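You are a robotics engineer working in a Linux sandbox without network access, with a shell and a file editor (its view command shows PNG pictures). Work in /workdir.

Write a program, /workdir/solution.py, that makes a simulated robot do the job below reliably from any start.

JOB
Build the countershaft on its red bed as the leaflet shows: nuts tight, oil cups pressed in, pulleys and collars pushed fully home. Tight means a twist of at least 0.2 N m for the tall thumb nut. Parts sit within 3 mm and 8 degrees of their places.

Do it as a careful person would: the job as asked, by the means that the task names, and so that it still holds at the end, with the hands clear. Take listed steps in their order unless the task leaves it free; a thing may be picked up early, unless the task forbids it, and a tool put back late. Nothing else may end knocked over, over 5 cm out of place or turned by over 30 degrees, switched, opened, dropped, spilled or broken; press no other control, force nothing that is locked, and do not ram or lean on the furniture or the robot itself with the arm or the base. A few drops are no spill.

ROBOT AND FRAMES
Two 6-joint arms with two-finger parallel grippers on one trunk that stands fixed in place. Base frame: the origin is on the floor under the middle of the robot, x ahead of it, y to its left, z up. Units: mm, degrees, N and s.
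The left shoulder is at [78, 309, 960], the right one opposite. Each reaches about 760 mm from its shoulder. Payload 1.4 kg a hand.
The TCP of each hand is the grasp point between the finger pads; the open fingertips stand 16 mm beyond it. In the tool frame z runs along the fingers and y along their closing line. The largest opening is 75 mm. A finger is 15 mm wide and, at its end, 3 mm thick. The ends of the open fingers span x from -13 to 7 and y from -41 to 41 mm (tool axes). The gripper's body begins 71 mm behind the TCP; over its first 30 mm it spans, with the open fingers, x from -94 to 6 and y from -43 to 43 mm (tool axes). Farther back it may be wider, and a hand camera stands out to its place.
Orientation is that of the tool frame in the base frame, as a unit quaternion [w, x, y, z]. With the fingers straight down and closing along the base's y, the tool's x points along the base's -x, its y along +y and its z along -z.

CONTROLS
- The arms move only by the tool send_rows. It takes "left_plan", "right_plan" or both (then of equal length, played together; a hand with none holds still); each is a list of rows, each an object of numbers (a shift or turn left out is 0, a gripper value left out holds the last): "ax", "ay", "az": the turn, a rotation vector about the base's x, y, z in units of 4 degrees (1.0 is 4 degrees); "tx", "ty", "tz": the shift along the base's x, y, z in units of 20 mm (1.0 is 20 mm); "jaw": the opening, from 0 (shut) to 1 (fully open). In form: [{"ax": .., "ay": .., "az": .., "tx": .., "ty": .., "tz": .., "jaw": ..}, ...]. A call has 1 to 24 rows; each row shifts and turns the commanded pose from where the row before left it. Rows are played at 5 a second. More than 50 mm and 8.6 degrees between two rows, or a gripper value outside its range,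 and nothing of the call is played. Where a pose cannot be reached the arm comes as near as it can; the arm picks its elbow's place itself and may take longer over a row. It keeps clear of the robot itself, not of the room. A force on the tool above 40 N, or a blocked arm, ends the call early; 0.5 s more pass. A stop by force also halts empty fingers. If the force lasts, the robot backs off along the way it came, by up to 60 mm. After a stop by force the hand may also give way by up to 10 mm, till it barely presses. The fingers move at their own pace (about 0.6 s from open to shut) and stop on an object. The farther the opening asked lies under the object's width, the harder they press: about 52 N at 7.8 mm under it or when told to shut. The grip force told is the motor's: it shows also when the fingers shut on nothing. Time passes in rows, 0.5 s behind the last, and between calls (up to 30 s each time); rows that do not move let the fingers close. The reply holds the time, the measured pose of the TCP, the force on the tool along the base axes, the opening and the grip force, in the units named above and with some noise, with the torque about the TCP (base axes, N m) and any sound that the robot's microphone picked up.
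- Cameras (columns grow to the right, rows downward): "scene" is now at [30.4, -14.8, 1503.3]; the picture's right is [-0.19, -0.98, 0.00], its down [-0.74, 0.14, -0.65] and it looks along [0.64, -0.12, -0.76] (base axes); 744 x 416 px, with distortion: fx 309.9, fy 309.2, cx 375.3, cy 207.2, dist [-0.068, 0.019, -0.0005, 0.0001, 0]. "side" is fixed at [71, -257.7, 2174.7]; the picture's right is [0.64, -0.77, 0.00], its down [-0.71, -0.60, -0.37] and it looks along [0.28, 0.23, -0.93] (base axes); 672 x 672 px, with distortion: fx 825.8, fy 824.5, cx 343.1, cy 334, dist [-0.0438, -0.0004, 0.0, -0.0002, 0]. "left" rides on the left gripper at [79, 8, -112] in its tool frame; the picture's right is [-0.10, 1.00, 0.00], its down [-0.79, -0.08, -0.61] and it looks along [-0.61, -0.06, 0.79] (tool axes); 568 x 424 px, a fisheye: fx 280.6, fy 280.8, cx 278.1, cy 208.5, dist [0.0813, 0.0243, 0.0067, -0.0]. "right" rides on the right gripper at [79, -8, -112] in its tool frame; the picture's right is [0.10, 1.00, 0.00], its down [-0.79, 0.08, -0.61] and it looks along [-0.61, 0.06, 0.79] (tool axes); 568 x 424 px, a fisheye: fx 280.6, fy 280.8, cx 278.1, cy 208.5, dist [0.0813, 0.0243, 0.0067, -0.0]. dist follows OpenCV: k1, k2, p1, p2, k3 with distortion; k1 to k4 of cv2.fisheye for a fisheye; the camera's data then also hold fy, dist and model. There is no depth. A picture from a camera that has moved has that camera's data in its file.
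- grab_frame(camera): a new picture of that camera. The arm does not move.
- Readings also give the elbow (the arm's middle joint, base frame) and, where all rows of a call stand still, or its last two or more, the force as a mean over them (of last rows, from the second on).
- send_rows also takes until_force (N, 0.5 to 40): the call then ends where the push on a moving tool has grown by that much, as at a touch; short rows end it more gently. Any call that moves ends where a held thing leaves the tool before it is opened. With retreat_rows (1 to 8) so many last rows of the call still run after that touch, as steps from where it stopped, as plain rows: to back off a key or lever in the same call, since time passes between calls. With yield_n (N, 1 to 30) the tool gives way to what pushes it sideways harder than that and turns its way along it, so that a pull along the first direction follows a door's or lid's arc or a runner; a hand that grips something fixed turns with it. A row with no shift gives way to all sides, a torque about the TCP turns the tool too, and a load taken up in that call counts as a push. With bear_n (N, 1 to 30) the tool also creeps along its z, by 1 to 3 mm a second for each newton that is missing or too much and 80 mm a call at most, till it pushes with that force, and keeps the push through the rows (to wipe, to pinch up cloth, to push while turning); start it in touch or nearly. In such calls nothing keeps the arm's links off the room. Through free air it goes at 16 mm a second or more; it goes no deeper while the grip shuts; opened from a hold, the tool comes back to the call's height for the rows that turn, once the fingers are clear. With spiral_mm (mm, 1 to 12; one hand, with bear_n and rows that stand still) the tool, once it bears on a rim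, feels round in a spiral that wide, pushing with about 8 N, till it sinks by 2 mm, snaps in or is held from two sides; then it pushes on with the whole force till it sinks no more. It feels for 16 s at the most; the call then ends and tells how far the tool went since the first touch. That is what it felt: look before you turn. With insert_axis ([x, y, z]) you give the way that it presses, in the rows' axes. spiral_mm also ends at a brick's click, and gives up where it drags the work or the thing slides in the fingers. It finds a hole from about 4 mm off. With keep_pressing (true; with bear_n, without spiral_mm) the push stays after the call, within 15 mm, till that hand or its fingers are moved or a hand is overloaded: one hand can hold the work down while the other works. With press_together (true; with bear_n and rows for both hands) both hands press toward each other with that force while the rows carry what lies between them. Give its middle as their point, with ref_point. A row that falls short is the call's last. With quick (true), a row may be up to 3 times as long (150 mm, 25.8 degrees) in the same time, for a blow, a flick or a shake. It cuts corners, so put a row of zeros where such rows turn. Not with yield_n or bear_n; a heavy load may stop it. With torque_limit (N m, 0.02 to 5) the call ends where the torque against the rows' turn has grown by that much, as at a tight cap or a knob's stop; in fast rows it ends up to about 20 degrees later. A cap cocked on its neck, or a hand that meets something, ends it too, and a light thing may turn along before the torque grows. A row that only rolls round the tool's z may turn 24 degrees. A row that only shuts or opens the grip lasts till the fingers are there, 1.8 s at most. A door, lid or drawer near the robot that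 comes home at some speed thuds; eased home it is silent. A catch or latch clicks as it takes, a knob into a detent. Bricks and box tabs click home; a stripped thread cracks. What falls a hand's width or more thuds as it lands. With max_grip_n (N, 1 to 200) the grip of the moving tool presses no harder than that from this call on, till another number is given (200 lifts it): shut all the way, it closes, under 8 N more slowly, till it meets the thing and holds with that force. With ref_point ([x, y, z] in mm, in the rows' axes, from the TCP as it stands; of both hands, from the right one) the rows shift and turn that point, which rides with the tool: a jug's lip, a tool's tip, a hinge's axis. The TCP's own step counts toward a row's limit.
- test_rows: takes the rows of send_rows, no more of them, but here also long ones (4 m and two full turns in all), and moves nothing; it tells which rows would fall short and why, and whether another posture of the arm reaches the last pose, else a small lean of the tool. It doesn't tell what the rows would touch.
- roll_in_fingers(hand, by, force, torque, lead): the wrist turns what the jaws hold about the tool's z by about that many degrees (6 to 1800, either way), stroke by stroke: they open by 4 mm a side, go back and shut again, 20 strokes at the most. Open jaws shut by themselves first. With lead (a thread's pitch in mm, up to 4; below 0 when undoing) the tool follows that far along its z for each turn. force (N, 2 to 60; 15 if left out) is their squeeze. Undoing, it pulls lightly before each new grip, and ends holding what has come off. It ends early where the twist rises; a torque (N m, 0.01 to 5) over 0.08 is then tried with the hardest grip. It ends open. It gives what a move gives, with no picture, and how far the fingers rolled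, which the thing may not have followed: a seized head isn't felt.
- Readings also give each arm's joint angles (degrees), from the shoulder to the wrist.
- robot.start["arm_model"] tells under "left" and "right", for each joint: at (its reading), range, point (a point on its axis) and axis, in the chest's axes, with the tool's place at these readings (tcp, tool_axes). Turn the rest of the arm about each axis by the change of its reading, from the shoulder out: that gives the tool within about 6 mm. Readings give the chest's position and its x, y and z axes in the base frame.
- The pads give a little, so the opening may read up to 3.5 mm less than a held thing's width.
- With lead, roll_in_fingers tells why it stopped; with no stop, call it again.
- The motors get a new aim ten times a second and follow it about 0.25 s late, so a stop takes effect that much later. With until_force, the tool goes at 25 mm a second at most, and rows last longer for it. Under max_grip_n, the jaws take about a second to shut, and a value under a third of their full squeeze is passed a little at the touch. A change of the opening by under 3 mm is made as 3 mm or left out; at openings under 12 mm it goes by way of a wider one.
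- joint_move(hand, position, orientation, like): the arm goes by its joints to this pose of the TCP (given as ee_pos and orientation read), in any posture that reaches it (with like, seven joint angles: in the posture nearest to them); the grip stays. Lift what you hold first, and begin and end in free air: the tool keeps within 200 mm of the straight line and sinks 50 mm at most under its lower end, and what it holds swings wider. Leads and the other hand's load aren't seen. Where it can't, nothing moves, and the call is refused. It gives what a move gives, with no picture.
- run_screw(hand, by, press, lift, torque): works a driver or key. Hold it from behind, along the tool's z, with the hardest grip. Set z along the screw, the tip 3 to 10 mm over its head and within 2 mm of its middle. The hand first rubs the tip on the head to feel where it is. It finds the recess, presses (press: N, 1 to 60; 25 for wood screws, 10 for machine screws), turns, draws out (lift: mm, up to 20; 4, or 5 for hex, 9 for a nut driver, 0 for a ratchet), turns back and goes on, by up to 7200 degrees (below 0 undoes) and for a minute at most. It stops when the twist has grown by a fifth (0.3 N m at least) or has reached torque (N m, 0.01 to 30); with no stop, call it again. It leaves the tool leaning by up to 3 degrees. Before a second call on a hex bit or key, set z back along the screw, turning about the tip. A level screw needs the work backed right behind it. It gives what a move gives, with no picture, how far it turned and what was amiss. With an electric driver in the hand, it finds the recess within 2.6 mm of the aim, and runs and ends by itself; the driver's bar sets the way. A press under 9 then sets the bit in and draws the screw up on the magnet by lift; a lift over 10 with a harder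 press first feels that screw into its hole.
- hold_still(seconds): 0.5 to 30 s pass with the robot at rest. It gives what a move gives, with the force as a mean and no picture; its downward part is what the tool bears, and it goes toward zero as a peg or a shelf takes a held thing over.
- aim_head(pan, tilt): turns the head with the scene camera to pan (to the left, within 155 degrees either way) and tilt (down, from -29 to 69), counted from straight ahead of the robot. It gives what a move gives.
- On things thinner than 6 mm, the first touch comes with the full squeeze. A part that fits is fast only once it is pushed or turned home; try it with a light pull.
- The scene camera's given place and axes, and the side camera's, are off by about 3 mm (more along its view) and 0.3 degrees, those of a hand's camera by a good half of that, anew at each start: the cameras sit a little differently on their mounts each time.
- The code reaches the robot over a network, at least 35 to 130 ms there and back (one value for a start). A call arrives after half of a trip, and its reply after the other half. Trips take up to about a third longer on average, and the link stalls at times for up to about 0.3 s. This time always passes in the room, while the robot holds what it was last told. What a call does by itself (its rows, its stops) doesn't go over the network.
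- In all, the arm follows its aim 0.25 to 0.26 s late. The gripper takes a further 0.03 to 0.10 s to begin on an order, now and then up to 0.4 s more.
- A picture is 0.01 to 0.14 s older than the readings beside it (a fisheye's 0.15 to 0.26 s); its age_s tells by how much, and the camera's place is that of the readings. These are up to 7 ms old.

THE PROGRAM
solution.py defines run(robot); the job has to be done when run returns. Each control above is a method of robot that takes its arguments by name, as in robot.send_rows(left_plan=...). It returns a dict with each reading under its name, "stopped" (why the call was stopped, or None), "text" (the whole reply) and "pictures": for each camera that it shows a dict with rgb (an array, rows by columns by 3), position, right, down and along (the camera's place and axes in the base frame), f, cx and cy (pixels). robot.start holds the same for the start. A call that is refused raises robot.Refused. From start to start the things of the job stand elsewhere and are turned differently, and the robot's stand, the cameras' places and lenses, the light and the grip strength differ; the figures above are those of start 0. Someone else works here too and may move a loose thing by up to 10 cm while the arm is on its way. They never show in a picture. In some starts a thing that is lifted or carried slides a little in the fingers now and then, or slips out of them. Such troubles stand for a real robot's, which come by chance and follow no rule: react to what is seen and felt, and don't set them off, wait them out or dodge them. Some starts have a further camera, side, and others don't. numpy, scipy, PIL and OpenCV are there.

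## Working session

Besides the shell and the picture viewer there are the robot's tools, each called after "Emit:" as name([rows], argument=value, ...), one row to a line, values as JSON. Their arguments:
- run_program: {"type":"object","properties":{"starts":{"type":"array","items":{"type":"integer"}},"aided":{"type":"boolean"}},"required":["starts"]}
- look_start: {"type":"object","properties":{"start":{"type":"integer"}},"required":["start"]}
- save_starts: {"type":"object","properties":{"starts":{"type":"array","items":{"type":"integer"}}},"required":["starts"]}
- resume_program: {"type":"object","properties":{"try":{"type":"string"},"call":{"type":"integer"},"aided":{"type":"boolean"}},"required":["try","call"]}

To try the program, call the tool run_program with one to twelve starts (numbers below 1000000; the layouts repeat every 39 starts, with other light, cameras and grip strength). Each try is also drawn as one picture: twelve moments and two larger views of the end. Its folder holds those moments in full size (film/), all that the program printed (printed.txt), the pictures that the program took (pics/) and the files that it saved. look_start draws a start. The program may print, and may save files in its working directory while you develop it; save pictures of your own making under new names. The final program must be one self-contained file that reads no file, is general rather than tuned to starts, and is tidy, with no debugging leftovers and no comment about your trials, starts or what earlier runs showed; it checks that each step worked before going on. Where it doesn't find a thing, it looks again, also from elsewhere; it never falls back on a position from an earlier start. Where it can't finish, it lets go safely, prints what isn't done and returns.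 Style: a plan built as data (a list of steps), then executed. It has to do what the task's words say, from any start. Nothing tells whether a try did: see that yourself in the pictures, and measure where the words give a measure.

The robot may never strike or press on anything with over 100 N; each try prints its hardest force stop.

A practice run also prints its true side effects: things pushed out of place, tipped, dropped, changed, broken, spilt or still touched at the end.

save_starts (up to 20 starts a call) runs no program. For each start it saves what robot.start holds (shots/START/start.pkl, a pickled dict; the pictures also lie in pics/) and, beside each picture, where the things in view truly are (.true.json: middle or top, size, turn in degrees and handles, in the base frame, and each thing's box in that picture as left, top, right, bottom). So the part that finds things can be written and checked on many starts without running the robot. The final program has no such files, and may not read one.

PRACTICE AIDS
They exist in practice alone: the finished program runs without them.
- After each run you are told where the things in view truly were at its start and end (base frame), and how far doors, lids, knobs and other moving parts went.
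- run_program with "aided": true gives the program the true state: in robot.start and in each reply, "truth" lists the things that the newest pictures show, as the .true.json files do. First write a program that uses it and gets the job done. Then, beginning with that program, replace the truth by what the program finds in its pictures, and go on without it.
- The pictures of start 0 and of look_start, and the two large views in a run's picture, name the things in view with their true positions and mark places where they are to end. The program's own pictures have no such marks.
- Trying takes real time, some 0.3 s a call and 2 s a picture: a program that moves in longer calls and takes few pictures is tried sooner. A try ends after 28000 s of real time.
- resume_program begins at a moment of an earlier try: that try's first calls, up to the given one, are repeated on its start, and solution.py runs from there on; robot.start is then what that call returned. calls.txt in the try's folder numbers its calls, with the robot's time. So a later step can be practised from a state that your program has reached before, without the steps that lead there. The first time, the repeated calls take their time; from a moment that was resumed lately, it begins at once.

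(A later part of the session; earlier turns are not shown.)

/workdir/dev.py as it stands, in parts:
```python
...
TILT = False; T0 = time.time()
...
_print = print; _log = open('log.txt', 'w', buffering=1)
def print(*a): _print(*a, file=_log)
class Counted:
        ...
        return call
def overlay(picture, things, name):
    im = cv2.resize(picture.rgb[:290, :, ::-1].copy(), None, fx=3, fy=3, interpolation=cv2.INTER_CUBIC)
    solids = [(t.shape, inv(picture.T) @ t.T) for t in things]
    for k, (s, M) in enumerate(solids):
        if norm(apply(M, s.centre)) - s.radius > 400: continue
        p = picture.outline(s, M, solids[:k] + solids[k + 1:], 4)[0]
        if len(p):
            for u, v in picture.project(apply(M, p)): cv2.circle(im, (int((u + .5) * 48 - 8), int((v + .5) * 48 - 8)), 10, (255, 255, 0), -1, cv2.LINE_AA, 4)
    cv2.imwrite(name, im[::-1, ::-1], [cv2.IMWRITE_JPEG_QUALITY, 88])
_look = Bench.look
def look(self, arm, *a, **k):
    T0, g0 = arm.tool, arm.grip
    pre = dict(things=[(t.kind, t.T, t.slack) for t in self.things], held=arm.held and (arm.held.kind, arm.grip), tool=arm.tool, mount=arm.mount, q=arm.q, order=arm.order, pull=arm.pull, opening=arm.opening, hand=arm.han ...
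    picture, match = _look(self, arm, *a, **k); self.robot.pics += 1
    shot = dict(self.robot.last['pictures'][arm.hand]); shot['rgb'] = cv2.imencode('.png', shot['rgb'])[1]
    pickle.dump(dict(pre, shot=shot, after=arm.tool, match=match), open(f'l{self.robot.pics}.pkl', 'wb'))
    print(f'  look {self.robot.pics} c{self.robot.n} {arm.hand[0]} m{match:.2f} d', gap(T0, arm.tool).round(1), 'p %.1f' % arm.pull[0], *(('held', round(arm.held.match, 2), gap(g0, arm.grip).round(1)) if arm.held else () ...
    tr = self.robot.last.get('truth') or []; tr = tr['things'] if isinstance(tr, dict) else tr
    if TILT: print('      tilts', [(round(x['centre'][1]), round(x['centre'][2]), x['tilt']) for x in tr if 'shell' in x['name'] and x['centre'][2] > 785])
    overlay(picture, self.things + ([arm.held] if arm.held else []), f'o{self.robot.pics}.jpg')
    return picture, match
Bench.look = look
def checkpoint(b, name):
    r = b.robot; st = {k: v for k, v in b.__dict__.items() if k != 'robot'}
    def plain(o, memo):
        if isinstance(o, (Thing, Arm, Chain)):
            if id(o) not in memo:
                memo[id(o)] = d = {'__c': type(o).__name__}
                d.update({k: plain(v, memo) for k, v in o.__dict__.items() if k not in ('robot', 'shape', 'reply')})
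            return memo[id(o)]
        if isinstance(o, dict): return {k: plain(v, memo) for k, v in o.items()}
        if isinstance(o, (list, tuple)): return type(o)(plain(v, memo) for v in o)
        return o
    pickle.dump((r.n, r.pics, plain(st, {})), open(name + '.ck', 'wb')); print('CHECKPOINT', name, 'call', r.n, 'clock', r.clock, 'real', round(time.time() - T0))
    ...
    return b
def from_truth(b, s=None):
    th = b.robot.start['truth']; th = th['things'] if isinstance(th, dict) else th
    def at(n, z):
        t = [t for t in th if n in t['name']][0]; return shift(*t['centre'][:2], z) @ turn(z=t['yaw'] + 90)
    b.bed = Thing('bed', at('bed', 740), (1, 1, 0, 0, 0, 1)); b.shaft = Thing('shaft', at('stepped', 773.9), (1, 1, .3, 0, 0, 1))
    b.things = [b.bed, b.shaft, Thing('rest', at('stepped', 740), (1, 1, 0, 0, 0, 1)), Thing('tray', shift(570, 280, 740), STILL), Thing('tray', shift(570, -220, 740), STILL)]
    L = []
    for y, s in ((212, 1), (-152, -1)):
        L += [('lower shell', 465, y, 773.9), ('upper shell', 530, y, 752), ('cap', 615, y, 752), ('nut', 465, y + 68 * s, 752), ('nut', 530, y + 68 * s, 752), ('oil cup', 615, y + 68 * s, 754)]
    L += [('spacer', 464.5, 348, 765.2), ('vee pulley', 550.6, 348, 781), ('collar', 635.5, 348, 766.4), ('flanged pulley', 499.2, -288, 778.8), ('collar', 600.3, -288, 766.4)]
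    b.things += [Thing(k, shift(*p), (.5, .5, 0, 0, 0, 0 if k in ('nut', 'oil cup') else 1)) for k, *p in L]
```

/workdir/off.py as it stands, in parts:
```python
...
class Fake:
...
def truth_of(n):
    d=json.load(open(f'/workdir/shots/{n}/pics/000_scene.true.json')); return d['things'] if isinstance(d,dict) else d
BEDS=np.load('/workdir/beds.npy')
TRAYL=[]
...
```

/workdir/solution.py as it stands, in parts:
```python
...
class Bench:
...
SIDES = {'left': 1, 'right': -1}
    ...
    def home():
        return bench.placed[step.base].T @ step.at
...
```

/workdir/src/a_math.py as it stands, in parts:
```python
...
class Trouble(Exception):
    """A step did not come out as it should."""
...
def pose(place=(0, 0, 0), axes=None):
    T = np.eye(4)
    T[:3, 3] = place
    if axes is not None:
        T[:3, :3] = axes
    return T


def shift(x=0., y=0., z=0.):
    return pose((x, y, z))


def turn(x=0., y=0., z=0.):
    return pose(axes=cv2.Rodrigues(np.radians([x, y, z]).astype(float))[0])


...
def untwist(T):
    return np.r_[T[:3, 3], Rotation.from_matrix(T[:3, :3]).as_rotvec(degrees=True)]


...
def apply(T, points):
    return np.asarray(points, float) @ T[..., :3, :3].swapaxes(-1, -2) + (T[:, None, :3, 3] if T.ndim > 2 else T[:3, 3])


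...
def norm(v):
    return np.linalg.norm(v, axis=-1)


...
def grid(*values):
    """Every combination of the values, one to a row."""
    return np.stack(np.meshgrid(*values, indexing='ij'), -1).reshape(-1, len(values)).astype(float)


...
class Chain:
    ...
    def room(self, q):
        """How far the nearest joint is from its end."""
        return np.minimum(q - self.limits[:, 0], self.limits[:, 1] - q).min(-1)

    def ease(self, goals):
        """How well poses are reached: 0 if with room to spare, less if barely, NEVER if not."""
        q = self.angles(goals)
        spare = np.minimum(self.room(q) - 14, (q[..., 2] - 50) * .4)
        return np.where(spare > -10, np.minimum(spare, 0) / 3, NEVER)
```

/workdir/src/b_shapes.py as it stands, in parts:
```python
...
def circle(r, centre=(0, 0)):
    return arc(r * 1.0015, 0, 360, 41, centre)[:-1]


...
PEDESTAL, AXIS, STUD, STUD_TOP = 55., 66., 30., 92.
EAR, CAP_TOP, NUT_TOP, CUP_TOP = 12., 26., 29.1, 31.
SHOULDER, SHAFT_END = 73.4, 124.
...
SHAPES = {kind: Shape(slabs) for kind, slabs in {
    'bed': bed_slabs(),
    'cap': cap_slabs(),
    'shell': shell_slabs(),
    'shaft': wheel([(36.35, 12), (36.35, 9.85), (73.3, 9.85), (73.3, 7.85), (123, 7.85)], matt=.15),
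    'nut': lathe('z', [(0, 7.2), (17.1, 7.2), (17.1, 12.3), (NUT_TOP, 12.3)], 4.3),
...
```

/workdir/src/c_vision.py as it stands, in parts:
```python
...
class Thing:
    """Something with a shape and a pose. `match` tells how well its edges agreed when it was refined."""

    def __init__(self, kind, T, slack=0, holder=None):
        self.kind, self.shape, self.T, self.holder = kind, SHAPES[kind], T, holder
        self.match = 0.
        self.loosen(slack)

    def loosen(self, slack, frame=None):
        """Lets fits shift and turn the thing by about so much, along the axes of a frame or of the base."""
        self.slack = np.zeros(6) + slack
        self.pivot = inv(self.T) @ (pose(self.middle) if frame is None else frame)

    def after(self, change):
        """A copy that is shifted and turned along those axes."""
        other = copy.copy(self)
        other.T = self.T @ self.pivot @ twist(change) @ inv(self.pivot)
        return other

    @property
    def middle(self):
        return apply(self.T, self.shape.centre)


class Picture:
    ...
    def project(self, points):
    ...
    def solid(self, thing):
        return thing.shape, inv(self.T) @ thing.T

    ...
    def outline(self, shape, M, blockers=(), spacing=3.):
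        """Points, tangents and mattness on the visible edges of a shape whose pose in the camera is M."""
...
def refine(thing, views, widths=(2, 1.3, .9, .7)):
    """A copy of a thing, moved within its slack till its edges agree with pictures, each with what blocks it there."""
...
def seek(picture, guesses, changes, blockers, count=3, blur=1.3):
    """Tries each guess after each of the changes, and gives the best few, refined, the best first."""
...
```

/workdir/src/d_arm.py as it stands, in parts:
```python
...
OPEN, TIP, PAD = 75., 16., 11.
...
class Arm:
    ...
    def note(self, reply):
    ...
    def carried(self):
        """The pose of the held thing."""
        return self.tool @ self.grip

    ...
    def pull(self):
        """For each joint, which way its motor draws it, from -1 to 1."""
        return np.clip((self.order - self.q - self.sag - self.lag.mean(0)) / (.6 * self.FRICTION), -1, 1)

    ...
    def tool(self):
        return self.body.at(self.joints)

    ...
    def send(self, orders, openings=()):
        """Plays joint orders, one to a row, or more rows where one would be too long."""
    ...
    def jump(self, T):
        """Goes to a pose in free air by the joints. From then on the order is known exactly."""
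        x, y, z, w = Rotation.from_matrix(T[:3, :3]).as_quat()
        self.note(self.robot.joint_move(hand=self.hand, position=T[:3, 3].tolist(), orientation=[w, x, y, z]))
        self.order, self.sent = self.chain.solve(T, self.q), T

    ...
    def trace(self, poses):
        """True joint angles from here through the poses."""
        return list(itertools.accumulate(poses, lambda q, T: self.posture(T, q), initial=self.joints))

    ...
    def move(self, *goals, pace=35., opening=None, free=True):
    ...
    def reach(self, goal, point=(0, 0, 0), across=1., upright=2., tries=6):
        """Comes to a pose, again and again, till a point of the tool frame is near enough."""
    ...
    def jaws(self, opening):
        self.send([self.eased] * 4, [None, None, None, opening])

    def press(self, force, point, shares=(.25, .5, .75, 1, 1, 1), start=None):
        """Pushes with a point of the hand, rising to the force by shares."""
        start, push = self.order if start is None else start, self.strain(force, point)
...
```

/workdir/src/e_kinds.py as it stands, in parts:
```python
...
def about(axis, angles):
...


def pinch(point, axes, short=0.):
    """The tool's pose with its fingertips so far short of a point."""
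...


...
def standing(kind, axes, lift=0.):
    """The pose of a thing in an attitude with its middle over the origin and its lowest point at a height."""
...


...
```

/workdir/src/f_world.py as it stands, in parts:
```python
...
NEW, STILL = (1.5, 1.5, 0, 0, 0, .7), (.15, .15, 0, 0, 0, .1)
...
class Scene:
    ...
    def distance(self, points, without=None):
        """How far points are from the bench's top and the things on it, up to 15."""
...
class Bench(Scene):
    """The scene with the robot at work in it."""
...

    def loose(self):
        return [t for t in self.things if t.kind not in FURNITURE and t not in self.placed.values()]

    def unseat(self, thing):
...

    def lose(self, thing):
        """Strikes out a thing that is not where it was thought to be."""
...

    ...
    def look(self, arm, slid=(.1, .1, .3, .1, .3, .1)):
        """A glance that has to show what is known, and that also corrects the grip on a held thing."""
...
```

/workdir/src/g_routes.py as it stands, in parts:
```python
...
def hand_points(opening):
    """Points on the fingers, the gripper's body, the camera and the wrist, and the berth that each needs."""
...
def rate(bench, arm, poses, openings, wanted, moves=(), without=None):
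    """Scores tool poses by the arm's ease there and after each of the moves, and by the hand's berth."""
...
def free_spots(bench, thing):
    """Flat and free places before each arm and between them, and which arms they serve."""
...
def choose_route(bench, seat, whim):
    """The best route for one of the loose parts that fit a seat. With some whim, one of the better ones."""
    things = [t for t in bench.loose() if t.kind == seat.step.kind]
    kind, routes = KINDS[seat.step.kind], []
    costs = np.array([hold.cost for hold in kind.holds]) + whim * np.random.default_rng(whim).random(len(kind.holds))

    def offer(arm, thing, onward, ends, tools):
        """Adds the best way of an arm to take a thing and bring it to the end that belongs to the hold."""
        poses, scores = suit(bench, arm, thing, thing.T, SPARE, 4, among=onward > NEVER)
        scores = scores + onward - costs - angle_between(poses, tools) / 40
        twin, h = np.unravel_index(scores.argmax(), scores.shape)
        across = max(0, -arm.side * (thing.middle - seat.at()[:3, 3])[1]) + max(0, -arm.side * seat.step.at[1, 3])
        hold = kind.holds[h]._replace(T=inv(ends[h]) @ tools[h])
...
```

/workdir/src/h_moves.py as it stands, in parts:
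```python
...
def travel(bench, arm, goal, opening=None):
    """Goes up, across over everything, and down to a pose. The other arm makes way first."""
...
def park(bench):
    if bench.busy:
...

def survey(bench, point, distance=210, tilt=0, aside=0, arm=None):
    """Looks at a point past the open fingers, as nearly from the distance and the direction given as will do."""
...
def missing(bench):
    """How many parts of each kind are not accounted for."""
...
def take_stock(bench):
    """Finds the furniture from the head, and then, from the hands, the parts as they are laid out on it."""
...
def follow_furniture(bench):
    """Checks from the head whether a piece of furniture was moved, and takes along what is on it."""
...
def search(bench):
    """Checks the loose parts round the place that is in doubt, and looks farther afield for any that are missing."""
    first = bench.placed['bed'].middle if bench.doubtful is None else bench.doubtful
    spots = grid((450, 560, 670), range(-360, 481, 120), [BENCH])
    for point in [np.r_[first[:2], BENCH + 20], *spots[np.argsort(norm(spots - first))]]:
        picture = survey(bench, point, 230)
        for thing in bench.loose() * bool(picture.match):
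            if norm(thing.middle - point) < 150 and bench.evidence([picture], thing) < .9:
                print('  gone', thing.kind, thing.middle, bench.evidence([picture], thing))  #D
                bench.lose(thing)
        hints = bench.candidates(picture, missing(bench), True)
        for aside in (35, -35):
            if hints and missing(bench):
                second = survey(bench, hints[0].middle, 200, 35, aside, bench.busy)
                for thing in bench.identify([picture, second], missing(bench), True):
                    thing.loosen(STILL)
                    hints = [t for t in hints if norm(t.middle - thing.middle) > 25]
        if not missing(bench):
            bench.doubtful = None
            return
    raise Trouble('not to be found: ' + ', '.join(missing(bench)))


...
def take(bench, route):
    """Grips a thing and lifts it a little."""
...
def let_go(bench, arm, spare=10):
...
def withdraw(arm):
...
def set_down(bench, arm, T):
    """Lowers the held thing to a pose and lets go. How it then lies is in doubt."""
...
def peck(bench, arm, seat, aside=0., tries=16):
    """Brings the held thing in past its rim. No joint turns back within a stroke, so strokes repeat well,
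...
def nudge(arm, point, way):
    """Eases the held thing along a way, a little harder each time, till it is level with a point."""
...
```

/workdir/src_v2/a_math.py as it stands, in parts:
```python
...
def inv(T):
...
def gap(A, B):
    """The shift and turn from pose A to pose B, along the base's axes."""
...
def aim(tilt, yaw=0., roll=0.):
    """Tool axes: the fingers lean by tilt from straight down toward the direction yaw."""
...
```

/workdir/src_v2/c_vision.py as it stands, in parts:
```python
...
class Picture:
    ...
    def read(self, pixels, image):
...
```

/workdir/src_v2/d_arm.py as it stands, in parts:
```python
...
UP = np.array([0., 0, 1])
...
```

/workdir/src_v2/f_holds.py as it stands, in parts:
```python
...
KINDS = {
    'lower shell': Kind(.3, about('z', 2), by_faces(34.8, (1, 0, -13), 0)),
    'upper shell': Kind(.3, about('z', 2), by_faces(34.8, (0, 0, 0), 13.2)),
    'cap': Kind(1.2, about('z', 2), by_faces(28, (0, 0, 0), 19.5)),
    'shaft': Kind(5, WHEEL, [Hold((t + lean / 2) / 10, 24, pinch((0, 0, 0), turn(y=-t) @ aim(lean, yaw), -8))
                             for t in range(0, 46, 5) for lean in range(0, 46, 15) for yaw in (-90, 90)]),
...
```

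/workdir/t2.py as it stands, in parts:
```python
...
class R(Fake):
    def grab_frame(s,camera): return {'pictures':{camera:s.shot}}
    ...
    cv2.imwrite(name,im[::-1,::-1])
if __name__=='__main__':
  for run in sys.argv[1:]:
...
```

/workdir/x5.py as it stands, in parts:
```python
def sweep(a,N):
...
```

```bash
cd /workdir; python3 - <<'E'
s=open('src/h_moves.py').read()
s=s.replace('''        if not missing(bench):
            bench.doubtful = None
            return
    raise Trouble('not to be found: ' + ', '.join(missing(bench)))
''','''        if not missing(bench):
            break
    bench.doubtful = None
''')
open('src/h_moves.py','w').write(s)
s=open('src/g_routes.py').read()
s=s.replace('''    kind, routes = KINDS[seat.step.kind], []
''','''    if not things:
        raise Trouble(f'no {seat.step.kind} is to be found')
    kind, routes = KINDS[seat.step.kind], []
''')
open('src/g_routes.py','w').write(s)
E
cat > src/i_steps.py <<'E'


# ---------------------------------------------------------------- the ways to put a part in its place

PITCH, FIRST_TURN = 1.25, 36
FIRM = .15  # N m: a twist read above this is the nut's, not the arm's friction


class Seat:
    """The place of a step's part. It follows the part that it is on."""

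    def __init__(self, bench, step):
        self.base, self.step = bench.placed[step.base], step

    def at(self, out=0.):
        return self.base.T @ pose(out * self.step.out) @ self.step.at

    @property
    def way(self):
        return -self.base.T[:3, :3] @ self.step.out

    def offset(self, T):
        """How far out of the seat a pose is, and its shift across the way in."""
        miss = T[:3, 3] - self.at()[:3, 3]
        return -miss @ self.way, miss - (miss @ self.way) * self.way

    def moves(self):
        """Where else the hand has to bring the part, from where it lets go of it."""
        end = self.at(self.step.rest)
        return [T @ inv(end) for T in (self.at(self.step.rim + 20), end @ turn(z=-FIRST_TURN * (self.step.kind == 'nut')))]


def gauge(bench, seat, expected=0.):
    """Looks at a part that was put on its seat, and tells how far out of it it stands."""
    thing, arm, point = bench.placed[seat.step.name], bench.busy, seat.at(expected)[:3, 3]
    close = arm and norm(arm.tool[:3, 3] - point) < 75 and arm.opening > 15
    picture = bench.look(arm) if close else survey(bench, point, 160, 25)
    guesses = [Thing(thing.kind, seat.at(out) @ turn(y=lean)) for out in (expected, *np.arange(0, seat.step.rim + 2))
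               for lean in (0, -8, 8, -16, 16)[:5 if thing.kind == 'shell' else 1]]
    for guess in guesses:
        guess.loosen((.4, .8, .6, 1, 2, 1), guess.T)
    blockers = bench.blockers(picture, thing)
    there, other = refine(guesses[0], [(picture, blockers)]), seek(picture, guesses, np.zeros((1, 6)), blockers)[0]
    best = other if other.match > there.match + .03 else there
    print('  gauge', thing.kind, round(there.match, 2), round(other.match, 2), untwist(inv(seat.at()) @ best.T))  #D
    if best.match < .4:
        bench.lose(thing)
        raise Trouble(f'the {thing.kind} is not in its place')
    thing.T = best.T
    thing.loosen(.1)
    return seat.offset(thing.T)[0]


def lay(bench, arm, seat):
    """Lowers a shell, the shaft or a cap into its seat. An upper shell comes down clear of the shaft's shoulder."""
    outward = np.sign(seat.step.at[1, 3]) * seat.base.T[:3, 1] * (seat.step.at[2, 2] < 0)
    peck(bench, arm, seat, 1.5 * outward)
    if outward.any():
        arm.send([arm.eased] * 3)
        nudge(arm, seat.at()[:3, 3], -outward)
    out = seat.offset(arm.carried)[0]
    if out > 2:
        arm.move(shift(z=-out) @ arm.tool, pace=6, free=False)
    arm.press(-6 * UP, arm.carried[:3, 3], start=arm.eased)
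    print('  laid', untwist(inv(seat.at()) @ arm.carried))  #D
    let_go(bench, arm)
    withdraw(arm)


def check_seated(bench, seat):
    thing = bench.placed[seat.step.name]
    gauge(bench, seat)
    miss = gap(seat.at(), thing.T)
    if norm(miss[:3]) > 2.2 or norm(miss[3:]) > 9:
        bench.unseat(thing)
        raise Trouble(f'the {thing.kind} is not seated')


def swing(arm, centre, hold, first, last, opening=None):
    """Takes the hand round the upright axis of a pose, from one angle to another."""
    angles = np.linspace(first, last, 2 + int(abs(first - last) / 7.6))
    arm.send(arm.lead(arm.trace(centre @ turn(z=a) @ hold for a in angles)), [opening])


def start_thread(bench, arm, seat):
    """Sets a nut on its stud and gives it a first turn."""
    peck(bench, arm, seat)
    arm.load, end = -4., seat.at(seat.step.rest)
    arm.move(*(end @ turn(z=-a) @ inv(arm.grip) for a in np.linspace(0, FIRST_TURN, 5)[1:]), pace=45, free=False)
    let_go(bench, arm)
    bench.placed[seat.step.name].T = seat.at(seat.step.rest - .3)
    withdraw(arm)


def widest_sweep(bench, seat):
    """The hand and the hold on a nut's head that can swing farthest round it, and the ends of that swing."""
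    angles, sweeps = np.arange(-120, 121, 6), []
    for arm, tilt in itertools.product(bench.arms.values(), range(20, 63, 3)):
        hold = pinch((3, 0, 19.5), aim(tilt))
        scores = rate(bench, arm, seat.at() @ about('z', angles) @ hold, 36, 1.5, [shift(z=30)], bench.placed[seat.step.name])
        runs, count = ndimage.label(scores > -2.5)
        for run in range(1, count + 1):
            low, high = angles[runs == run][[0, -1]]
            middle, half = (low + high) / 2, min((high - low) / 2, 60)
            if half >= 12:
                sweeps.append((2 * half - tilt + 25 * (arm is bench.busy), arm, hold, middle + half, middle - half))
    if not sweeps:
        raise Trouble('there is no room to turn the nut')
    return max(sweeps, key=lambda sweep: sweep[0])[1:]


def tighten(bench, seat):
    """Turns a nut down stroke by stroke, and on until it resists so that it slips in the hardest grip."""
    nut, rest = bench.placed[seat.step.name], seat.step.rest
    arm, hold, first, last = widest_sweep(bench, seat)
    print('  sweep', arm.hand, np.degrees(np.arccos(-hold[2, 2])).round(), first, last)  #D
    out, lead, firm = seat.offset(nut.T)[0], PITCH * (first - last) / 360, 0
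    travel(bench, arm, seat.at(out) @ turn(z=first) @ hold @ shift(z=-25), 36)
    out = gauge(bench, seat, out)
    if out > rest + 2.5:
        bench.unseat(nut)
        raise Trouble('the nut is not on its stud')
    arm.move(seat.at(out) @ turn(z=first) @ hold, pace=12, free=False)
    for _ in range(12 + int(2 / lead)):
        strokes = int(min(out - .3, 2) / lead)
        for _ in range(strokes):
            arm.load = -2. * (out > rest - 1.5)
            swing(arm, seat.at(out), hold, first, last, 0)
            out, arm.load = out - lead, 0.
            swing(arm, seat.at(out), hold, last, first, 36)
        if strokes < 1:
            for a, b in itertools.pairwise(np.linspace(first, last, 2 + int((first - last) / 25))):
                if firm < 4:
                    swing(arm, seat.at(out), hold, a, b, 0)
                    firm, end = firm + (arm.reply[arm.hand + '_torque'][2] > FIRM), b
                    print('   twist', arm.reply[arm.hand + '_torque'], arm.reply[arm.hand + '_finger_force'])  #D
            if firm == 4:
                break
            swing(arm, seat.at(out), hold, end, first, 36)
            out = max(out - lead, 0)
        nut.T = seat.at(out)
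        out = gauge(bench, seat, out)
    arm.jaws(36)
    withdraw(arm)
    if gauge(bench, seat) > 1 or firm < 4:
        raise Trouble('the nut is not tight')


def pokes(kind):
    """The opening, and poses in a part's frame with their costs, that put the fingertips on its outer face."""
    radius, face, top = SHAPES[kind].corners.max(0)
    if kind == 'oil cup':
        return 0, [(tilt / 10, shift(z=top) @ aim(tilt, yaw) @ shift(-6.5, 0, -TIP)) for tilt, yaw in grid(range(10, 61, 5), range(-60, 61, 15))]
    leans = [(lean, 180, 6.5) for lean in (10, 20, 30, 40)] + [(lean, 0, -6.5) for lean in (50, 60)]
    return min(radius + 7.5, 30), [(abs(round_) / 20 + (lean == 10), shift(y=face) @ turn(y=round_) @ aim(lean, -90, roll) @ shift(-edge, 0, -TIP))
                                   for round_ in range(-90, 91, 10) for lean, roll, edge in leans]


def push(bench, seat, out, force):
    """Pushes a part home with the fingertips."""
    thing, way, arms = bench.placed[seat.step.name], seat.way, list(bench.arms.values())
    opening, options = pokes(thing.kind)
    costs, poses = map(np.array, zip(*options))
    scores = np.array([rate(bench, arm, seat.at() @ poses, opening, 1, [pose(-(out + 10) * way)], thing) - costs for arm in arms])
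    if scores.max() == NEVER:
        raise Trouble(f'no hand can push the {thing.kind}')
    arm, poke = arms[scores.max(1).argmax()], poses[scores.max(0).argmax()]
    print('  push', arm.hand, scores.max().round(1), (seat.at() @ poke)[:3, :3].T.ravel(), out)  #D
    travel(bench, arm, seat.at(out + 10) @ poke @ shift(z=-30), opening)
    bench.look(arm)
    arm.move(seat.at(out + 10) @ poke, pace=12, free=False)
    arm.reach(seat.at(out + 4) @ poke, (0, 0, TIP), upright=1.5)
    arm.move(seat.at() @ poke, pace=8, free=False)
    arm.press(force * way, apply(arm.tool, (0, 0, TIP)))
    print('  pushed', untwist(inv(seat.at()) @ arm.tool @ inv(poke)), arm.reply[arm.hand + '_force'])  #D
    arm.send([(arm.order + arm.q) / 2, arm.q])
    thing.T, clear = seat.at(), pose(-8 * way) @ arm.tool
    arm.move(clear, clear @ shift(z=-30), pace=12, free=False)
    survey(bench, thing.middle, 160, 25, arm=arm)


def set_cup(bench, arm, seat):
    """Sets an oil cup in its hole and presses till it snaps in."""
    peck(bench, arm, seat)
    start, snaps = arm.eased, bench.snaps
    for force in (10, 15, 20, 25, 29):
        if bench.snaps == snaps:
            arm.press(-force * UP, arm.carried[:3, 3], (.85, 1, 1, 1), start)
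            print('  press', force, untwist(inv(seat.at()) @ arm.carried), arm.reply[arm.hand + '_force'])  #D
    arm.send([(arm.order + arm.q) / 2, arm.q])
    arm.held.snapped = bench.snaps > snaps
    let_go(bench, arm)
    withdraw(arm)


def check_cup(bench, seat):
    """Presses on the cup's lid unless it was heard to snap in and is seen to be down."""
    cup, out = bench.placed[seat.step.name], gauge(bench, seat)
    for force in (25, 30):
        if out > 1.5 or not cup.snapped:
            snaps = bench.snaps
            push(bench, seat, max(out, 0), force)
            cup.snapped, out = cup.snapped or bench.snaps > snaps, gauge(bench, seat)
    if out > 1.5:
        raise Trouble('the oil cup is not pressed in')


def slide_on(bench, arm, seat):
    """Threads a ring on the shaft and slides it in as far as the fingers have room."""
    peck(bench, arm, seat)
    points, berth = hand_points(arm.opening + 7)
    poses = np.array([seat.at(out) @ inv(arm.grip) for out in np.arange(seat.offset(arm.carried)[0], -1, -.5)])
    count = np.cumprod(((bench.distance(apply(poses, points)) - berth).min(1) > 1) & (arm.body.ease(poses) > NEVER)).sum()
    if count > 2:
        arm.move(poses[count - 1], pace=8, free=False)
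    let_go(bench, arm, 7)
    withdraw(arm)


def push_home(bench, seat):
    """Pushes a ring till it is seen to be home. The shaft gives way by its end play."""
    out = gauge(bench, seat, seat.offset(bench.placed[seat.step.name].T)[0])
    for force in (10, 16, 22):
        seat.base.loosen((.1, 1, .1, .05, 0, .05), seat.base.T)
        push(bench, seat, max(out, 0), force)
        out = gauge(bench, seat)
        seat.base.loosen(.1)
        if out < 1.2:
            return
    raise Trouble(f'the {seat.step.kind} is not home')
E
cat > src/j_plan.py <<'E'


# ---------------------------------------------------------------- the plan

# A part's seat is the pose `at` in the frame of its base. It comes in from the side `out`, meets the seat's rim
# at `rim`, and the hand has to bring it as near as `rest`. `put` does that; `finish` does the rest and checks it.
Step = collections.namedtuple('Step', 'name kind base at out rim rest put finish')
STACKS = {'left': ('spacer', 'vee pulley', 'collar'), 'right': ('flanged pulley', 'collar')}
TRIES = 8


def bearing_steps(name, kind, rim, axes=LEVEL):
    return [Step(f'{side} {name}', kind, 'bed', shift(0, s * PEDESTAL, AXIS) @ axes, UP, rim, 0, lay, check_seated)
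            for side, s in SIDES.items()]


def nut_step(side, row, x):
    at = shift(x, SIDES[side] * PEDESTAL, AXIS + EAR)
    return Step(f'{side} {row} nut', 'nut', 'bed', at, UP, STUD_TOP - AXIS - EAR, 7.4, start_thread, tighten)


def cup_step(side):
    return Step(f'{side} oil cup', 'oil cup', f'{side} cap', shift(z=CAP_TOP - 7.5), UP, 7.5, 0, set_cup, check_cup)


def ring_step(side, kind):
    widths = [round(np.ptp(SHAPES[k].corners[:, 1]) + .3) for k in STACKS[side][:STACKS[side].index(kind) + 1]]
    at = turn(z=90 - 90 * SIDES[side]) @ shift(y=SHOULDER + sum(widths) - widths[-1] / 2)
    rim = SHAFT_END - SHOULDER - sum(widths[:-1])
    return Step(f'{side} {kind}', kind, 'shaft', at, at[:3, 1], rim, rim - 8, slide_on, push_home)


PLAN = [
    *bearing_steps('lower shell', 'shell', 10.2),
    Step('shaft', 'shaft', 'bed', shift(z=AXIS - .6), UP, 7, 0, lay, check_seated),
    *bearing_steps('upper shell', 'shell', 6.3, turn(y=180)),
    *bearing_steps('cap', 'cap', STUD_TOP - AXIS),
    *(nut_step(side, row, x) for side in SIDES for row, x in (('rear', STUD), ('front', -STUD))),
    *(cup_step(side) for side in SIDES),
    ring_step('left', 'spacer'),
    ring_step('left', 'vee pulley'),
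    ring_step('right', 'flanged pulley'),
    ring_step('left', 'collar'),
    ring_step('right', 'collar'),
]


def perform(bench, step, whim):
    seat = Seat(bench, step)
    for _ in range(4):
        if step.name not in bench.placed:
            if bench.doubtful is not None or not any(t.kind == step.kind for t in bench.loose()):
                search(bench)
            route = choose_route(bench, seat, whim)
            print('==', step.name, route.arm.hand, 'score %.1f' % route.score, route.thing.middle, 'z', (route.start @ route.hold.T)[:3, 2], (seat.at() @ route.hold.T)[:3, 2], 'stop', None if route.stop is None else route.stop[:3, 3], 'c', bench.robot.n, 't', bench.robot.clock)  #D
            take(bench, route)
            if route.stop is None:
                step.put(bench, route.arm, seat)
            else:
                set_down(bench, route.arm, route.stop)
    if step.name not in bench.placed:
        raise Trouble(f'the {step.kind} does not come to lie so that it can be fitted')
    step.finish(bench, seat)


def clear_hand(bench):
    """Gets the hand that is at work empty and clear. A part on its way goes back, or else to a free spot."""
    arm = bench.busy
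    if arm.held and arm.emptied:
        arm.held.T = arm.carried
        bench.lose(arm.held)
        arm.held = None
    if arm.held is None:
        arm.load = 0.
        arm.jaws(arm.opening + 10)
    elif arm.held in bench.placed.values():
        let_go(bench, arm)
    else:
        lying = standing(arm.held.kind, pose(axes=arm.carried[:3, :3]))
        places = np.array([arm.source] + [shift(*point) @ lying for point, _ in free_spots(bench, arm.held)])
        scores = rate(bench, arm, places @ inv(arm.grip), arm.opening + 10, 0)
        return set_down(bench, arm, places[np.argmax(scores > NEVER)])
    withdraw(arm)


def persist(bench, name, action):
    """Does an action, and after a trouble clears the hand, checks the furniture and tries anew."""
    for attempt in range(TRIES):
        try:
            if attempt and bench.busy:
                clear_hand(bench)
            if attempt:
                follow_furniture(bench)
            action(attempt)
            return True
        except (Trouble, bench.robot.Refused) as trouble:
            print(f'{name}: {trouble}')
            dev_trouble(bench, name, trouble)  #D
    return False


def leave(bench):
    if bench.busy and (bench.busy.held or bench.busy.opening < OPEN / 2):
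        clear_hand(bench)
    park(bench)


def run(robot):
    bench, todo = Bench(robot), list(PLAN)
    if persist(bench, 'taking stock', lambda attempt: take_stock(bench)):
        while todo and persist(bench, todo[0].name, lambda attempt: perform(bench, todo[0], attempt)):
            todo.pop(0)
    persist(bench, 'clearing the hands', lambda attempt: leave(bench))
    print('Not done: ' + ', '.join(step.name for step in todo) if todo else 'The countershaft is built.')
E
python3 - <<'E'
s=open('/workdir/src/f_world.py').read()
s=s.replace('''    def loose(self):''','''    @property
    def snaps(self):
        return sum(arm.snaps for arm in self.arms.values())

    def loose(self):''')
open('/workdir/src/f_world.py','w').write(s)
s=open('/workdir/src/c_vision.py').read()
s=s.replace("        self.match = 0.\n        self.loosen","        self.match, self.snapped = 0., False\n        self.loosen")
open('/workdir/src/c_vision.py','w').write(s)

s=open('/workdir/dev.py').read()
a=s.index("def overlay("); b=s.index("def checkpoint(")
s=s[:a]+'''def overlay(picture, things, name):
    im = cv2.resize(picture.rgb[:290 if picture.fisheye else None, :, ::-1].astype(np.uint8), None, fx=3, fy=3, interpolation=cv2.INTER_CUBIC)
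    solids = [picture.solid(t) for t in things]
    for k, (s, M) in enumerate(solids):
        if norm(apply(M, s.centre)) - s.radius > 330: continue
        p = picture.outline(s, M, [o for o in solids[:k] + solids[k + 1:] if norm(o[1][:3, 3] - M[:3, 3]) < o[0].radius + s.radius + 30], 4)[0]
        if len(p):
            for u, v in picture.project(p): cv2.circle(im, (int((u + .5) * 48 - 8), int((v + .5) * 48 - 8)), 10, (255, 255, 0), -1, cv2.LINE_AA, 4)
    cv2.imwrite(name, im[::-1, ::-1], [cv2.IMWRITE_JPEG_QUALITY, 85])
def truths(r):
    tr = r.get('truth') or []; return tr['things'] if isinstance(tr, dict) else tr
_glance, _check = Bench.glance, Bench.check_grip
def glance(self, arm):
    T0 = arm.tool
    pre = dict(things=[(t.kind, t.T, t.slack, t.pivot) for t in self.things], held=arm.held and (arm.held.kind, arm.grip), tool=arm.tool, mount=arm.mount, q=arm.q, order=arm.order, pull=arm.pull, opening=arm.opening, hand=arm.hand, load=arm.load, call=self.robot.n + 1, reply={k: v for k, v in arm.reply.items() if k not in ('pictures', 'truth', 'text')})
    picture, bare = _glance(self, arm); self.robot.pics += 1
    shot = dict(self.robot.last['pictures'][arm.hand]); shot['rgb'] = cv2.imencode('.png', shot['rgb'])[1]; tr = truths(self.robot.last)
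    pickle.dump(dict(pre, shot=shot, after=arm.tool, match=picture.match, truth=tr), open(f'l{self.robot.pics}.pkl', 'wb'))
    print(f'  look {self.robot.pics} c{self.robot.n} {arm.hand[0]} m{picture.match:.2f} d', gap(T0, arm.tool).round(1), 'p %.1f' % arm.pull[0])
    if TILT and tr: print('      tilts', [(round(x['centre'][1]), round(x['centre'][2]), x['tilt']) for x in tr if 'shell' in x['name'] and x['centre'][2] > 785])
    if not arm.held: overlay(picture, self.things, f'o{self.robot.pics}.jpg')
    return picture, bare
def check_grip(self, arm, picture, slack):
    g0 = arm.carried; _check(self, arm, picture, slack); tr = truths(self.robot.last); t = arm.held; o = ''
    if tr:
        bed = [x for x in tr if 'bed' in x['name']]; off = np.array(bed[0]['centre']) - self.placed['bed'].middle if bed else self.__dict__.get('off', 0); self.off = off
        x = min(tr, key=lambda x: norm(x['centre'] - t.middle - off)); o = 'true-est', (x['centre'] - t.middle - off).round(1), x['tilt']
    print('    held %.2f' % t.match, gap(g0, arm.carried).round(1), *o)
    overlay(picture, self.things + [t], f'o{self.robot.pics}.jpg')
Bench.glance, Bench.check_grip = glance, check_grip
def dev_trouble(b, name, e):
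    _print('TROUBLE', name, 'c', b.robot.n, 'look', b.robot.pics, str(e)[:90]); checkpoint(b, 't%d' % b.robot.n)
'''+s[b:]
a=s.index("def from_truth(")
s=s[:a]
s=s.replace("if isinstance(o, (list, tuple)): return type(o)(plain","if type(o) in (list, tuple): return type(o)(plain")
s=s.replace("st = {k: v for k, v in b.__dict__.items() if k != 'robot'}","st = {k: v for k, v in b.__dict__.items() if k != 'robot'}")
open('/workdir/dev.py','w').write(s)
E
cat > xc.py <<'E'
def resync(b):
    for a in b.arms.values(): a.note(b.robot.start); a.jump(a.chain.at(a.q+a.lag.mean(0)))
def report(b):
    r=truths(b.robot.grab_frame(camera='scene'))
    bed=[x for x in r if 'bed' in x['name']]
    if bed:
        B=inv(shift(*bed[0]['centre'][:2],740)@turn(z=bed[0]['yaw']+90))
        for x in r: print('  T',x['name'],apply(B,x['centre']).round(1),x['yaw']-bed[0]['yaw'],x['tilt'])
def go(b,first=0,last=None):
    for k,step in list(enumerate(PLAN))[first:last]:
        if not persist(b,step.name,lambda attempt: perform(b,step,attempt)): _print('GAVE UP',step.name); break
        checkpoint(b,'s%d'%k)
    persist(b,'clear',lambda attempt: leave(b)); report(b); _print('end: real',round(time.time()-T0),'cpu',round(time.process_time()),'calls',b.robot.n,'pics',b.robot.pics)
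def setup(robot):
    b=Bench(Counted(robot))
    if not persist(b,'stock',lambda attempt: take_stock(b)): return
    print('missing',missing(b)); checkpoint(b,'stock'); return b
E
cat > x8.py <<'E'
def run(robot): go(setup(robot))
E
cat > plancheck.py <<'E'
from off import *
import time,builtins
def scene(n):
    b=Bench(Fake(n)); b.robot.clock=0; x,y,w=BEDS[n]
    bed=b.placed['bed']=Thing('bed',shift(x,y,740)@turn(z=w),STILL)
    t=[t for t in truth_of(n) if 'stepped' in t['name']][0]; S=lambda z:shift(*t['centre'][:2],z)@turn(z=t['yaw']+90)
    b.things=[bed,Thing('shaft',S(773.9),STILL),Thing('rest',S(740),STILL),Thing('tray',shift(570,280,740),STILL),Thing('tray',shift(570,-220,740),STILL)]
    for k,*p in TRAYL:
        kind=k.replace('lower ','').replace('upper ',''); T=shift(*p)@turn(y=180*('upper' in k)); b.things.append(Thing(kind,T,STILL))
        h=KINDS[kind].kit['upper' in k][2]
        if h: b.holders.append(Thing(h,shift(*p[:2],751.5)))
    return b
def tilt(T): return np.degrees(np.arccos(-T[2,2]))
def place(b,step,r):
    r.thing.T=Seat(b,step).at(); b.placed[step.name]=r.thing; b.busy=r.arm
if __name__=='__main__':
  for n in [int(x) for x in sys.argv[1:]] or [0,1,5,18,22,25]:
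    b=scene(n); out=[]; t0=time.time()
    for step in PLAN:
        seat=Seat(b,step)
        for _ in range(3):
            r=choose_route(b,seat,0); E=seat.at()@r.hold.T; P=r.start@r.hold.T
            o='%s %s%s %.0f t%d/%d%s'%(step.kind[:3],r.arm.hand[0],'*' if (r.thing.middle[1]-30)*r.arm.side<-60 else '',r.score,tilt(P),tilt(E),'^' if E[2,0]>.1 else '')
            if r.stop is None: break
            out.append(o+' STOP %s'%r.stop[:3,3].round()); r.thing.T=r.stop
        place(b,step,r)
        if step.kind=='nut': a,h,f,l=widest_sweep(b,seat); o+=' sw%s%d/%d'%(a.hand[0],tilt(h),f-l)
        if step.put in (slide_on,set_cup):
            op,pk=pokes(step.kind); c,p=map(np.array,zip(*pk)); o+=' pk%.1f'%max((rate(b,a,seat.at()@p,op,1,[pose(-20*seat.way)],r.thing)-c).max() for a in b.arms.values())
        out.append(o)
    print(n,BEDS[n],'%.0fs'%(time.time()-t0),' | '.join(out))
E
python3 plancheck.py 0 5 18 22
```

```text
0 [587.   4.  -2.] 4s she l -4 t29/29 | she r -4 t33/33 | sha l -4 t17/33 | she l -4 t30/30 | she r -4 t30/30 | cap l -4 t33/33 | cap r -9 t36/36 | nut l -5 t40/40 swl50/102 | nut l -4 t25/25 swl34/120 | nut r -5 t40/40 swr47/96 | nut r -4 t29/29 swr38/120 | oil l -5 t35/34 pk-3.5 | oil r -5 t35/34 pk-3.5 | spa l -2 t0/10 pk-0.5 | vee l -3 t14/24 pk-0.5 | fla r -3 t4/24 pk0.0 | col l -4 t30/30 pk-0.5 | col r -3 t24/24 pk0.0
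5 [632.  40. -29.] 2s she l -6 t42/42 | she l* -11 t48/48 | sha l -4 t10/30 | she l -6 t42/42 | she r -13 t54/54 | cap l -6 t42/42 | cap r -21 t33/33 STOP [535.  66. 740.] | cap l -8 t39/39 | nut l -7 t55/54 swl58/78 | nut l -5 t40/40 swl50/102 | nut r -7 t45/45 swr52/84 | nut r -5 t40/40 swr52/108 | oil l -6 t45/45 pk-4.5 | oil r -6 t45/45 pk-4.5 | spa l -5 t0/40 pk-3.0 | vee l -6 t15/45 pk-3.5 | fla r -4 t4/34 pk0.0 | col l -6 t30/50 pk-3.5 | col r -5 t24/34 pk0.0
18 [640.  45. -32.] 2s she l -7 t45/45 | she l* -12 t47/48 | sha l -4 t10/30 | she l -7 t42/42 | she l* -15 t50/51 | cap l -7 t42/42 | cap r -23 t42/42 STOP [529.  52. 740.] | cap l -8 t39/39 | nut l -8 t54/54 swl58/66 | nut l -6 t40/40 swl50/96 | nut r -7 t50/50 swr52/78 | nut r -5 t40/40 swr52/102 | oil l -6 t45/45 pk-5.0 | oil r -7 t50/50 pk-4.5 | spa l -6 t0/40 pk-3.7 | vee l -6 t14/55 pk-4.0 | fla r -4 t4/34 pk0.0 | col l -7 t30/50 pk-4.4 | col r -5 t20/40 pk0.0
22 [634.  41. -19.] 2s she l -6 t39/39 | she r -8 t51/51 | sha l -4 t14/33 | she l -6 t39/39 | she r -8 t50/51 | cap l -6 t39/39 | cap r -8 t51/51 | nut l -7 t50/50 swl58/84 | nut l -5 t35/34 swl50/108 | nut r -7 t50/50 swr52/72 | nut r -5 t40/40 swr52/108 | oil l -6 t45/45 pk-4.5 | oil r -7 t50/50 pk-4.5 | spa l -4 t0/29 pk-2.1 | vee l -5 t19/40 pk-2.5 | fla r -4 t4/34 pk0.0 | col l -5 t30/40 pk-2.5 | col r -5 t24/34 pk0.0
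```

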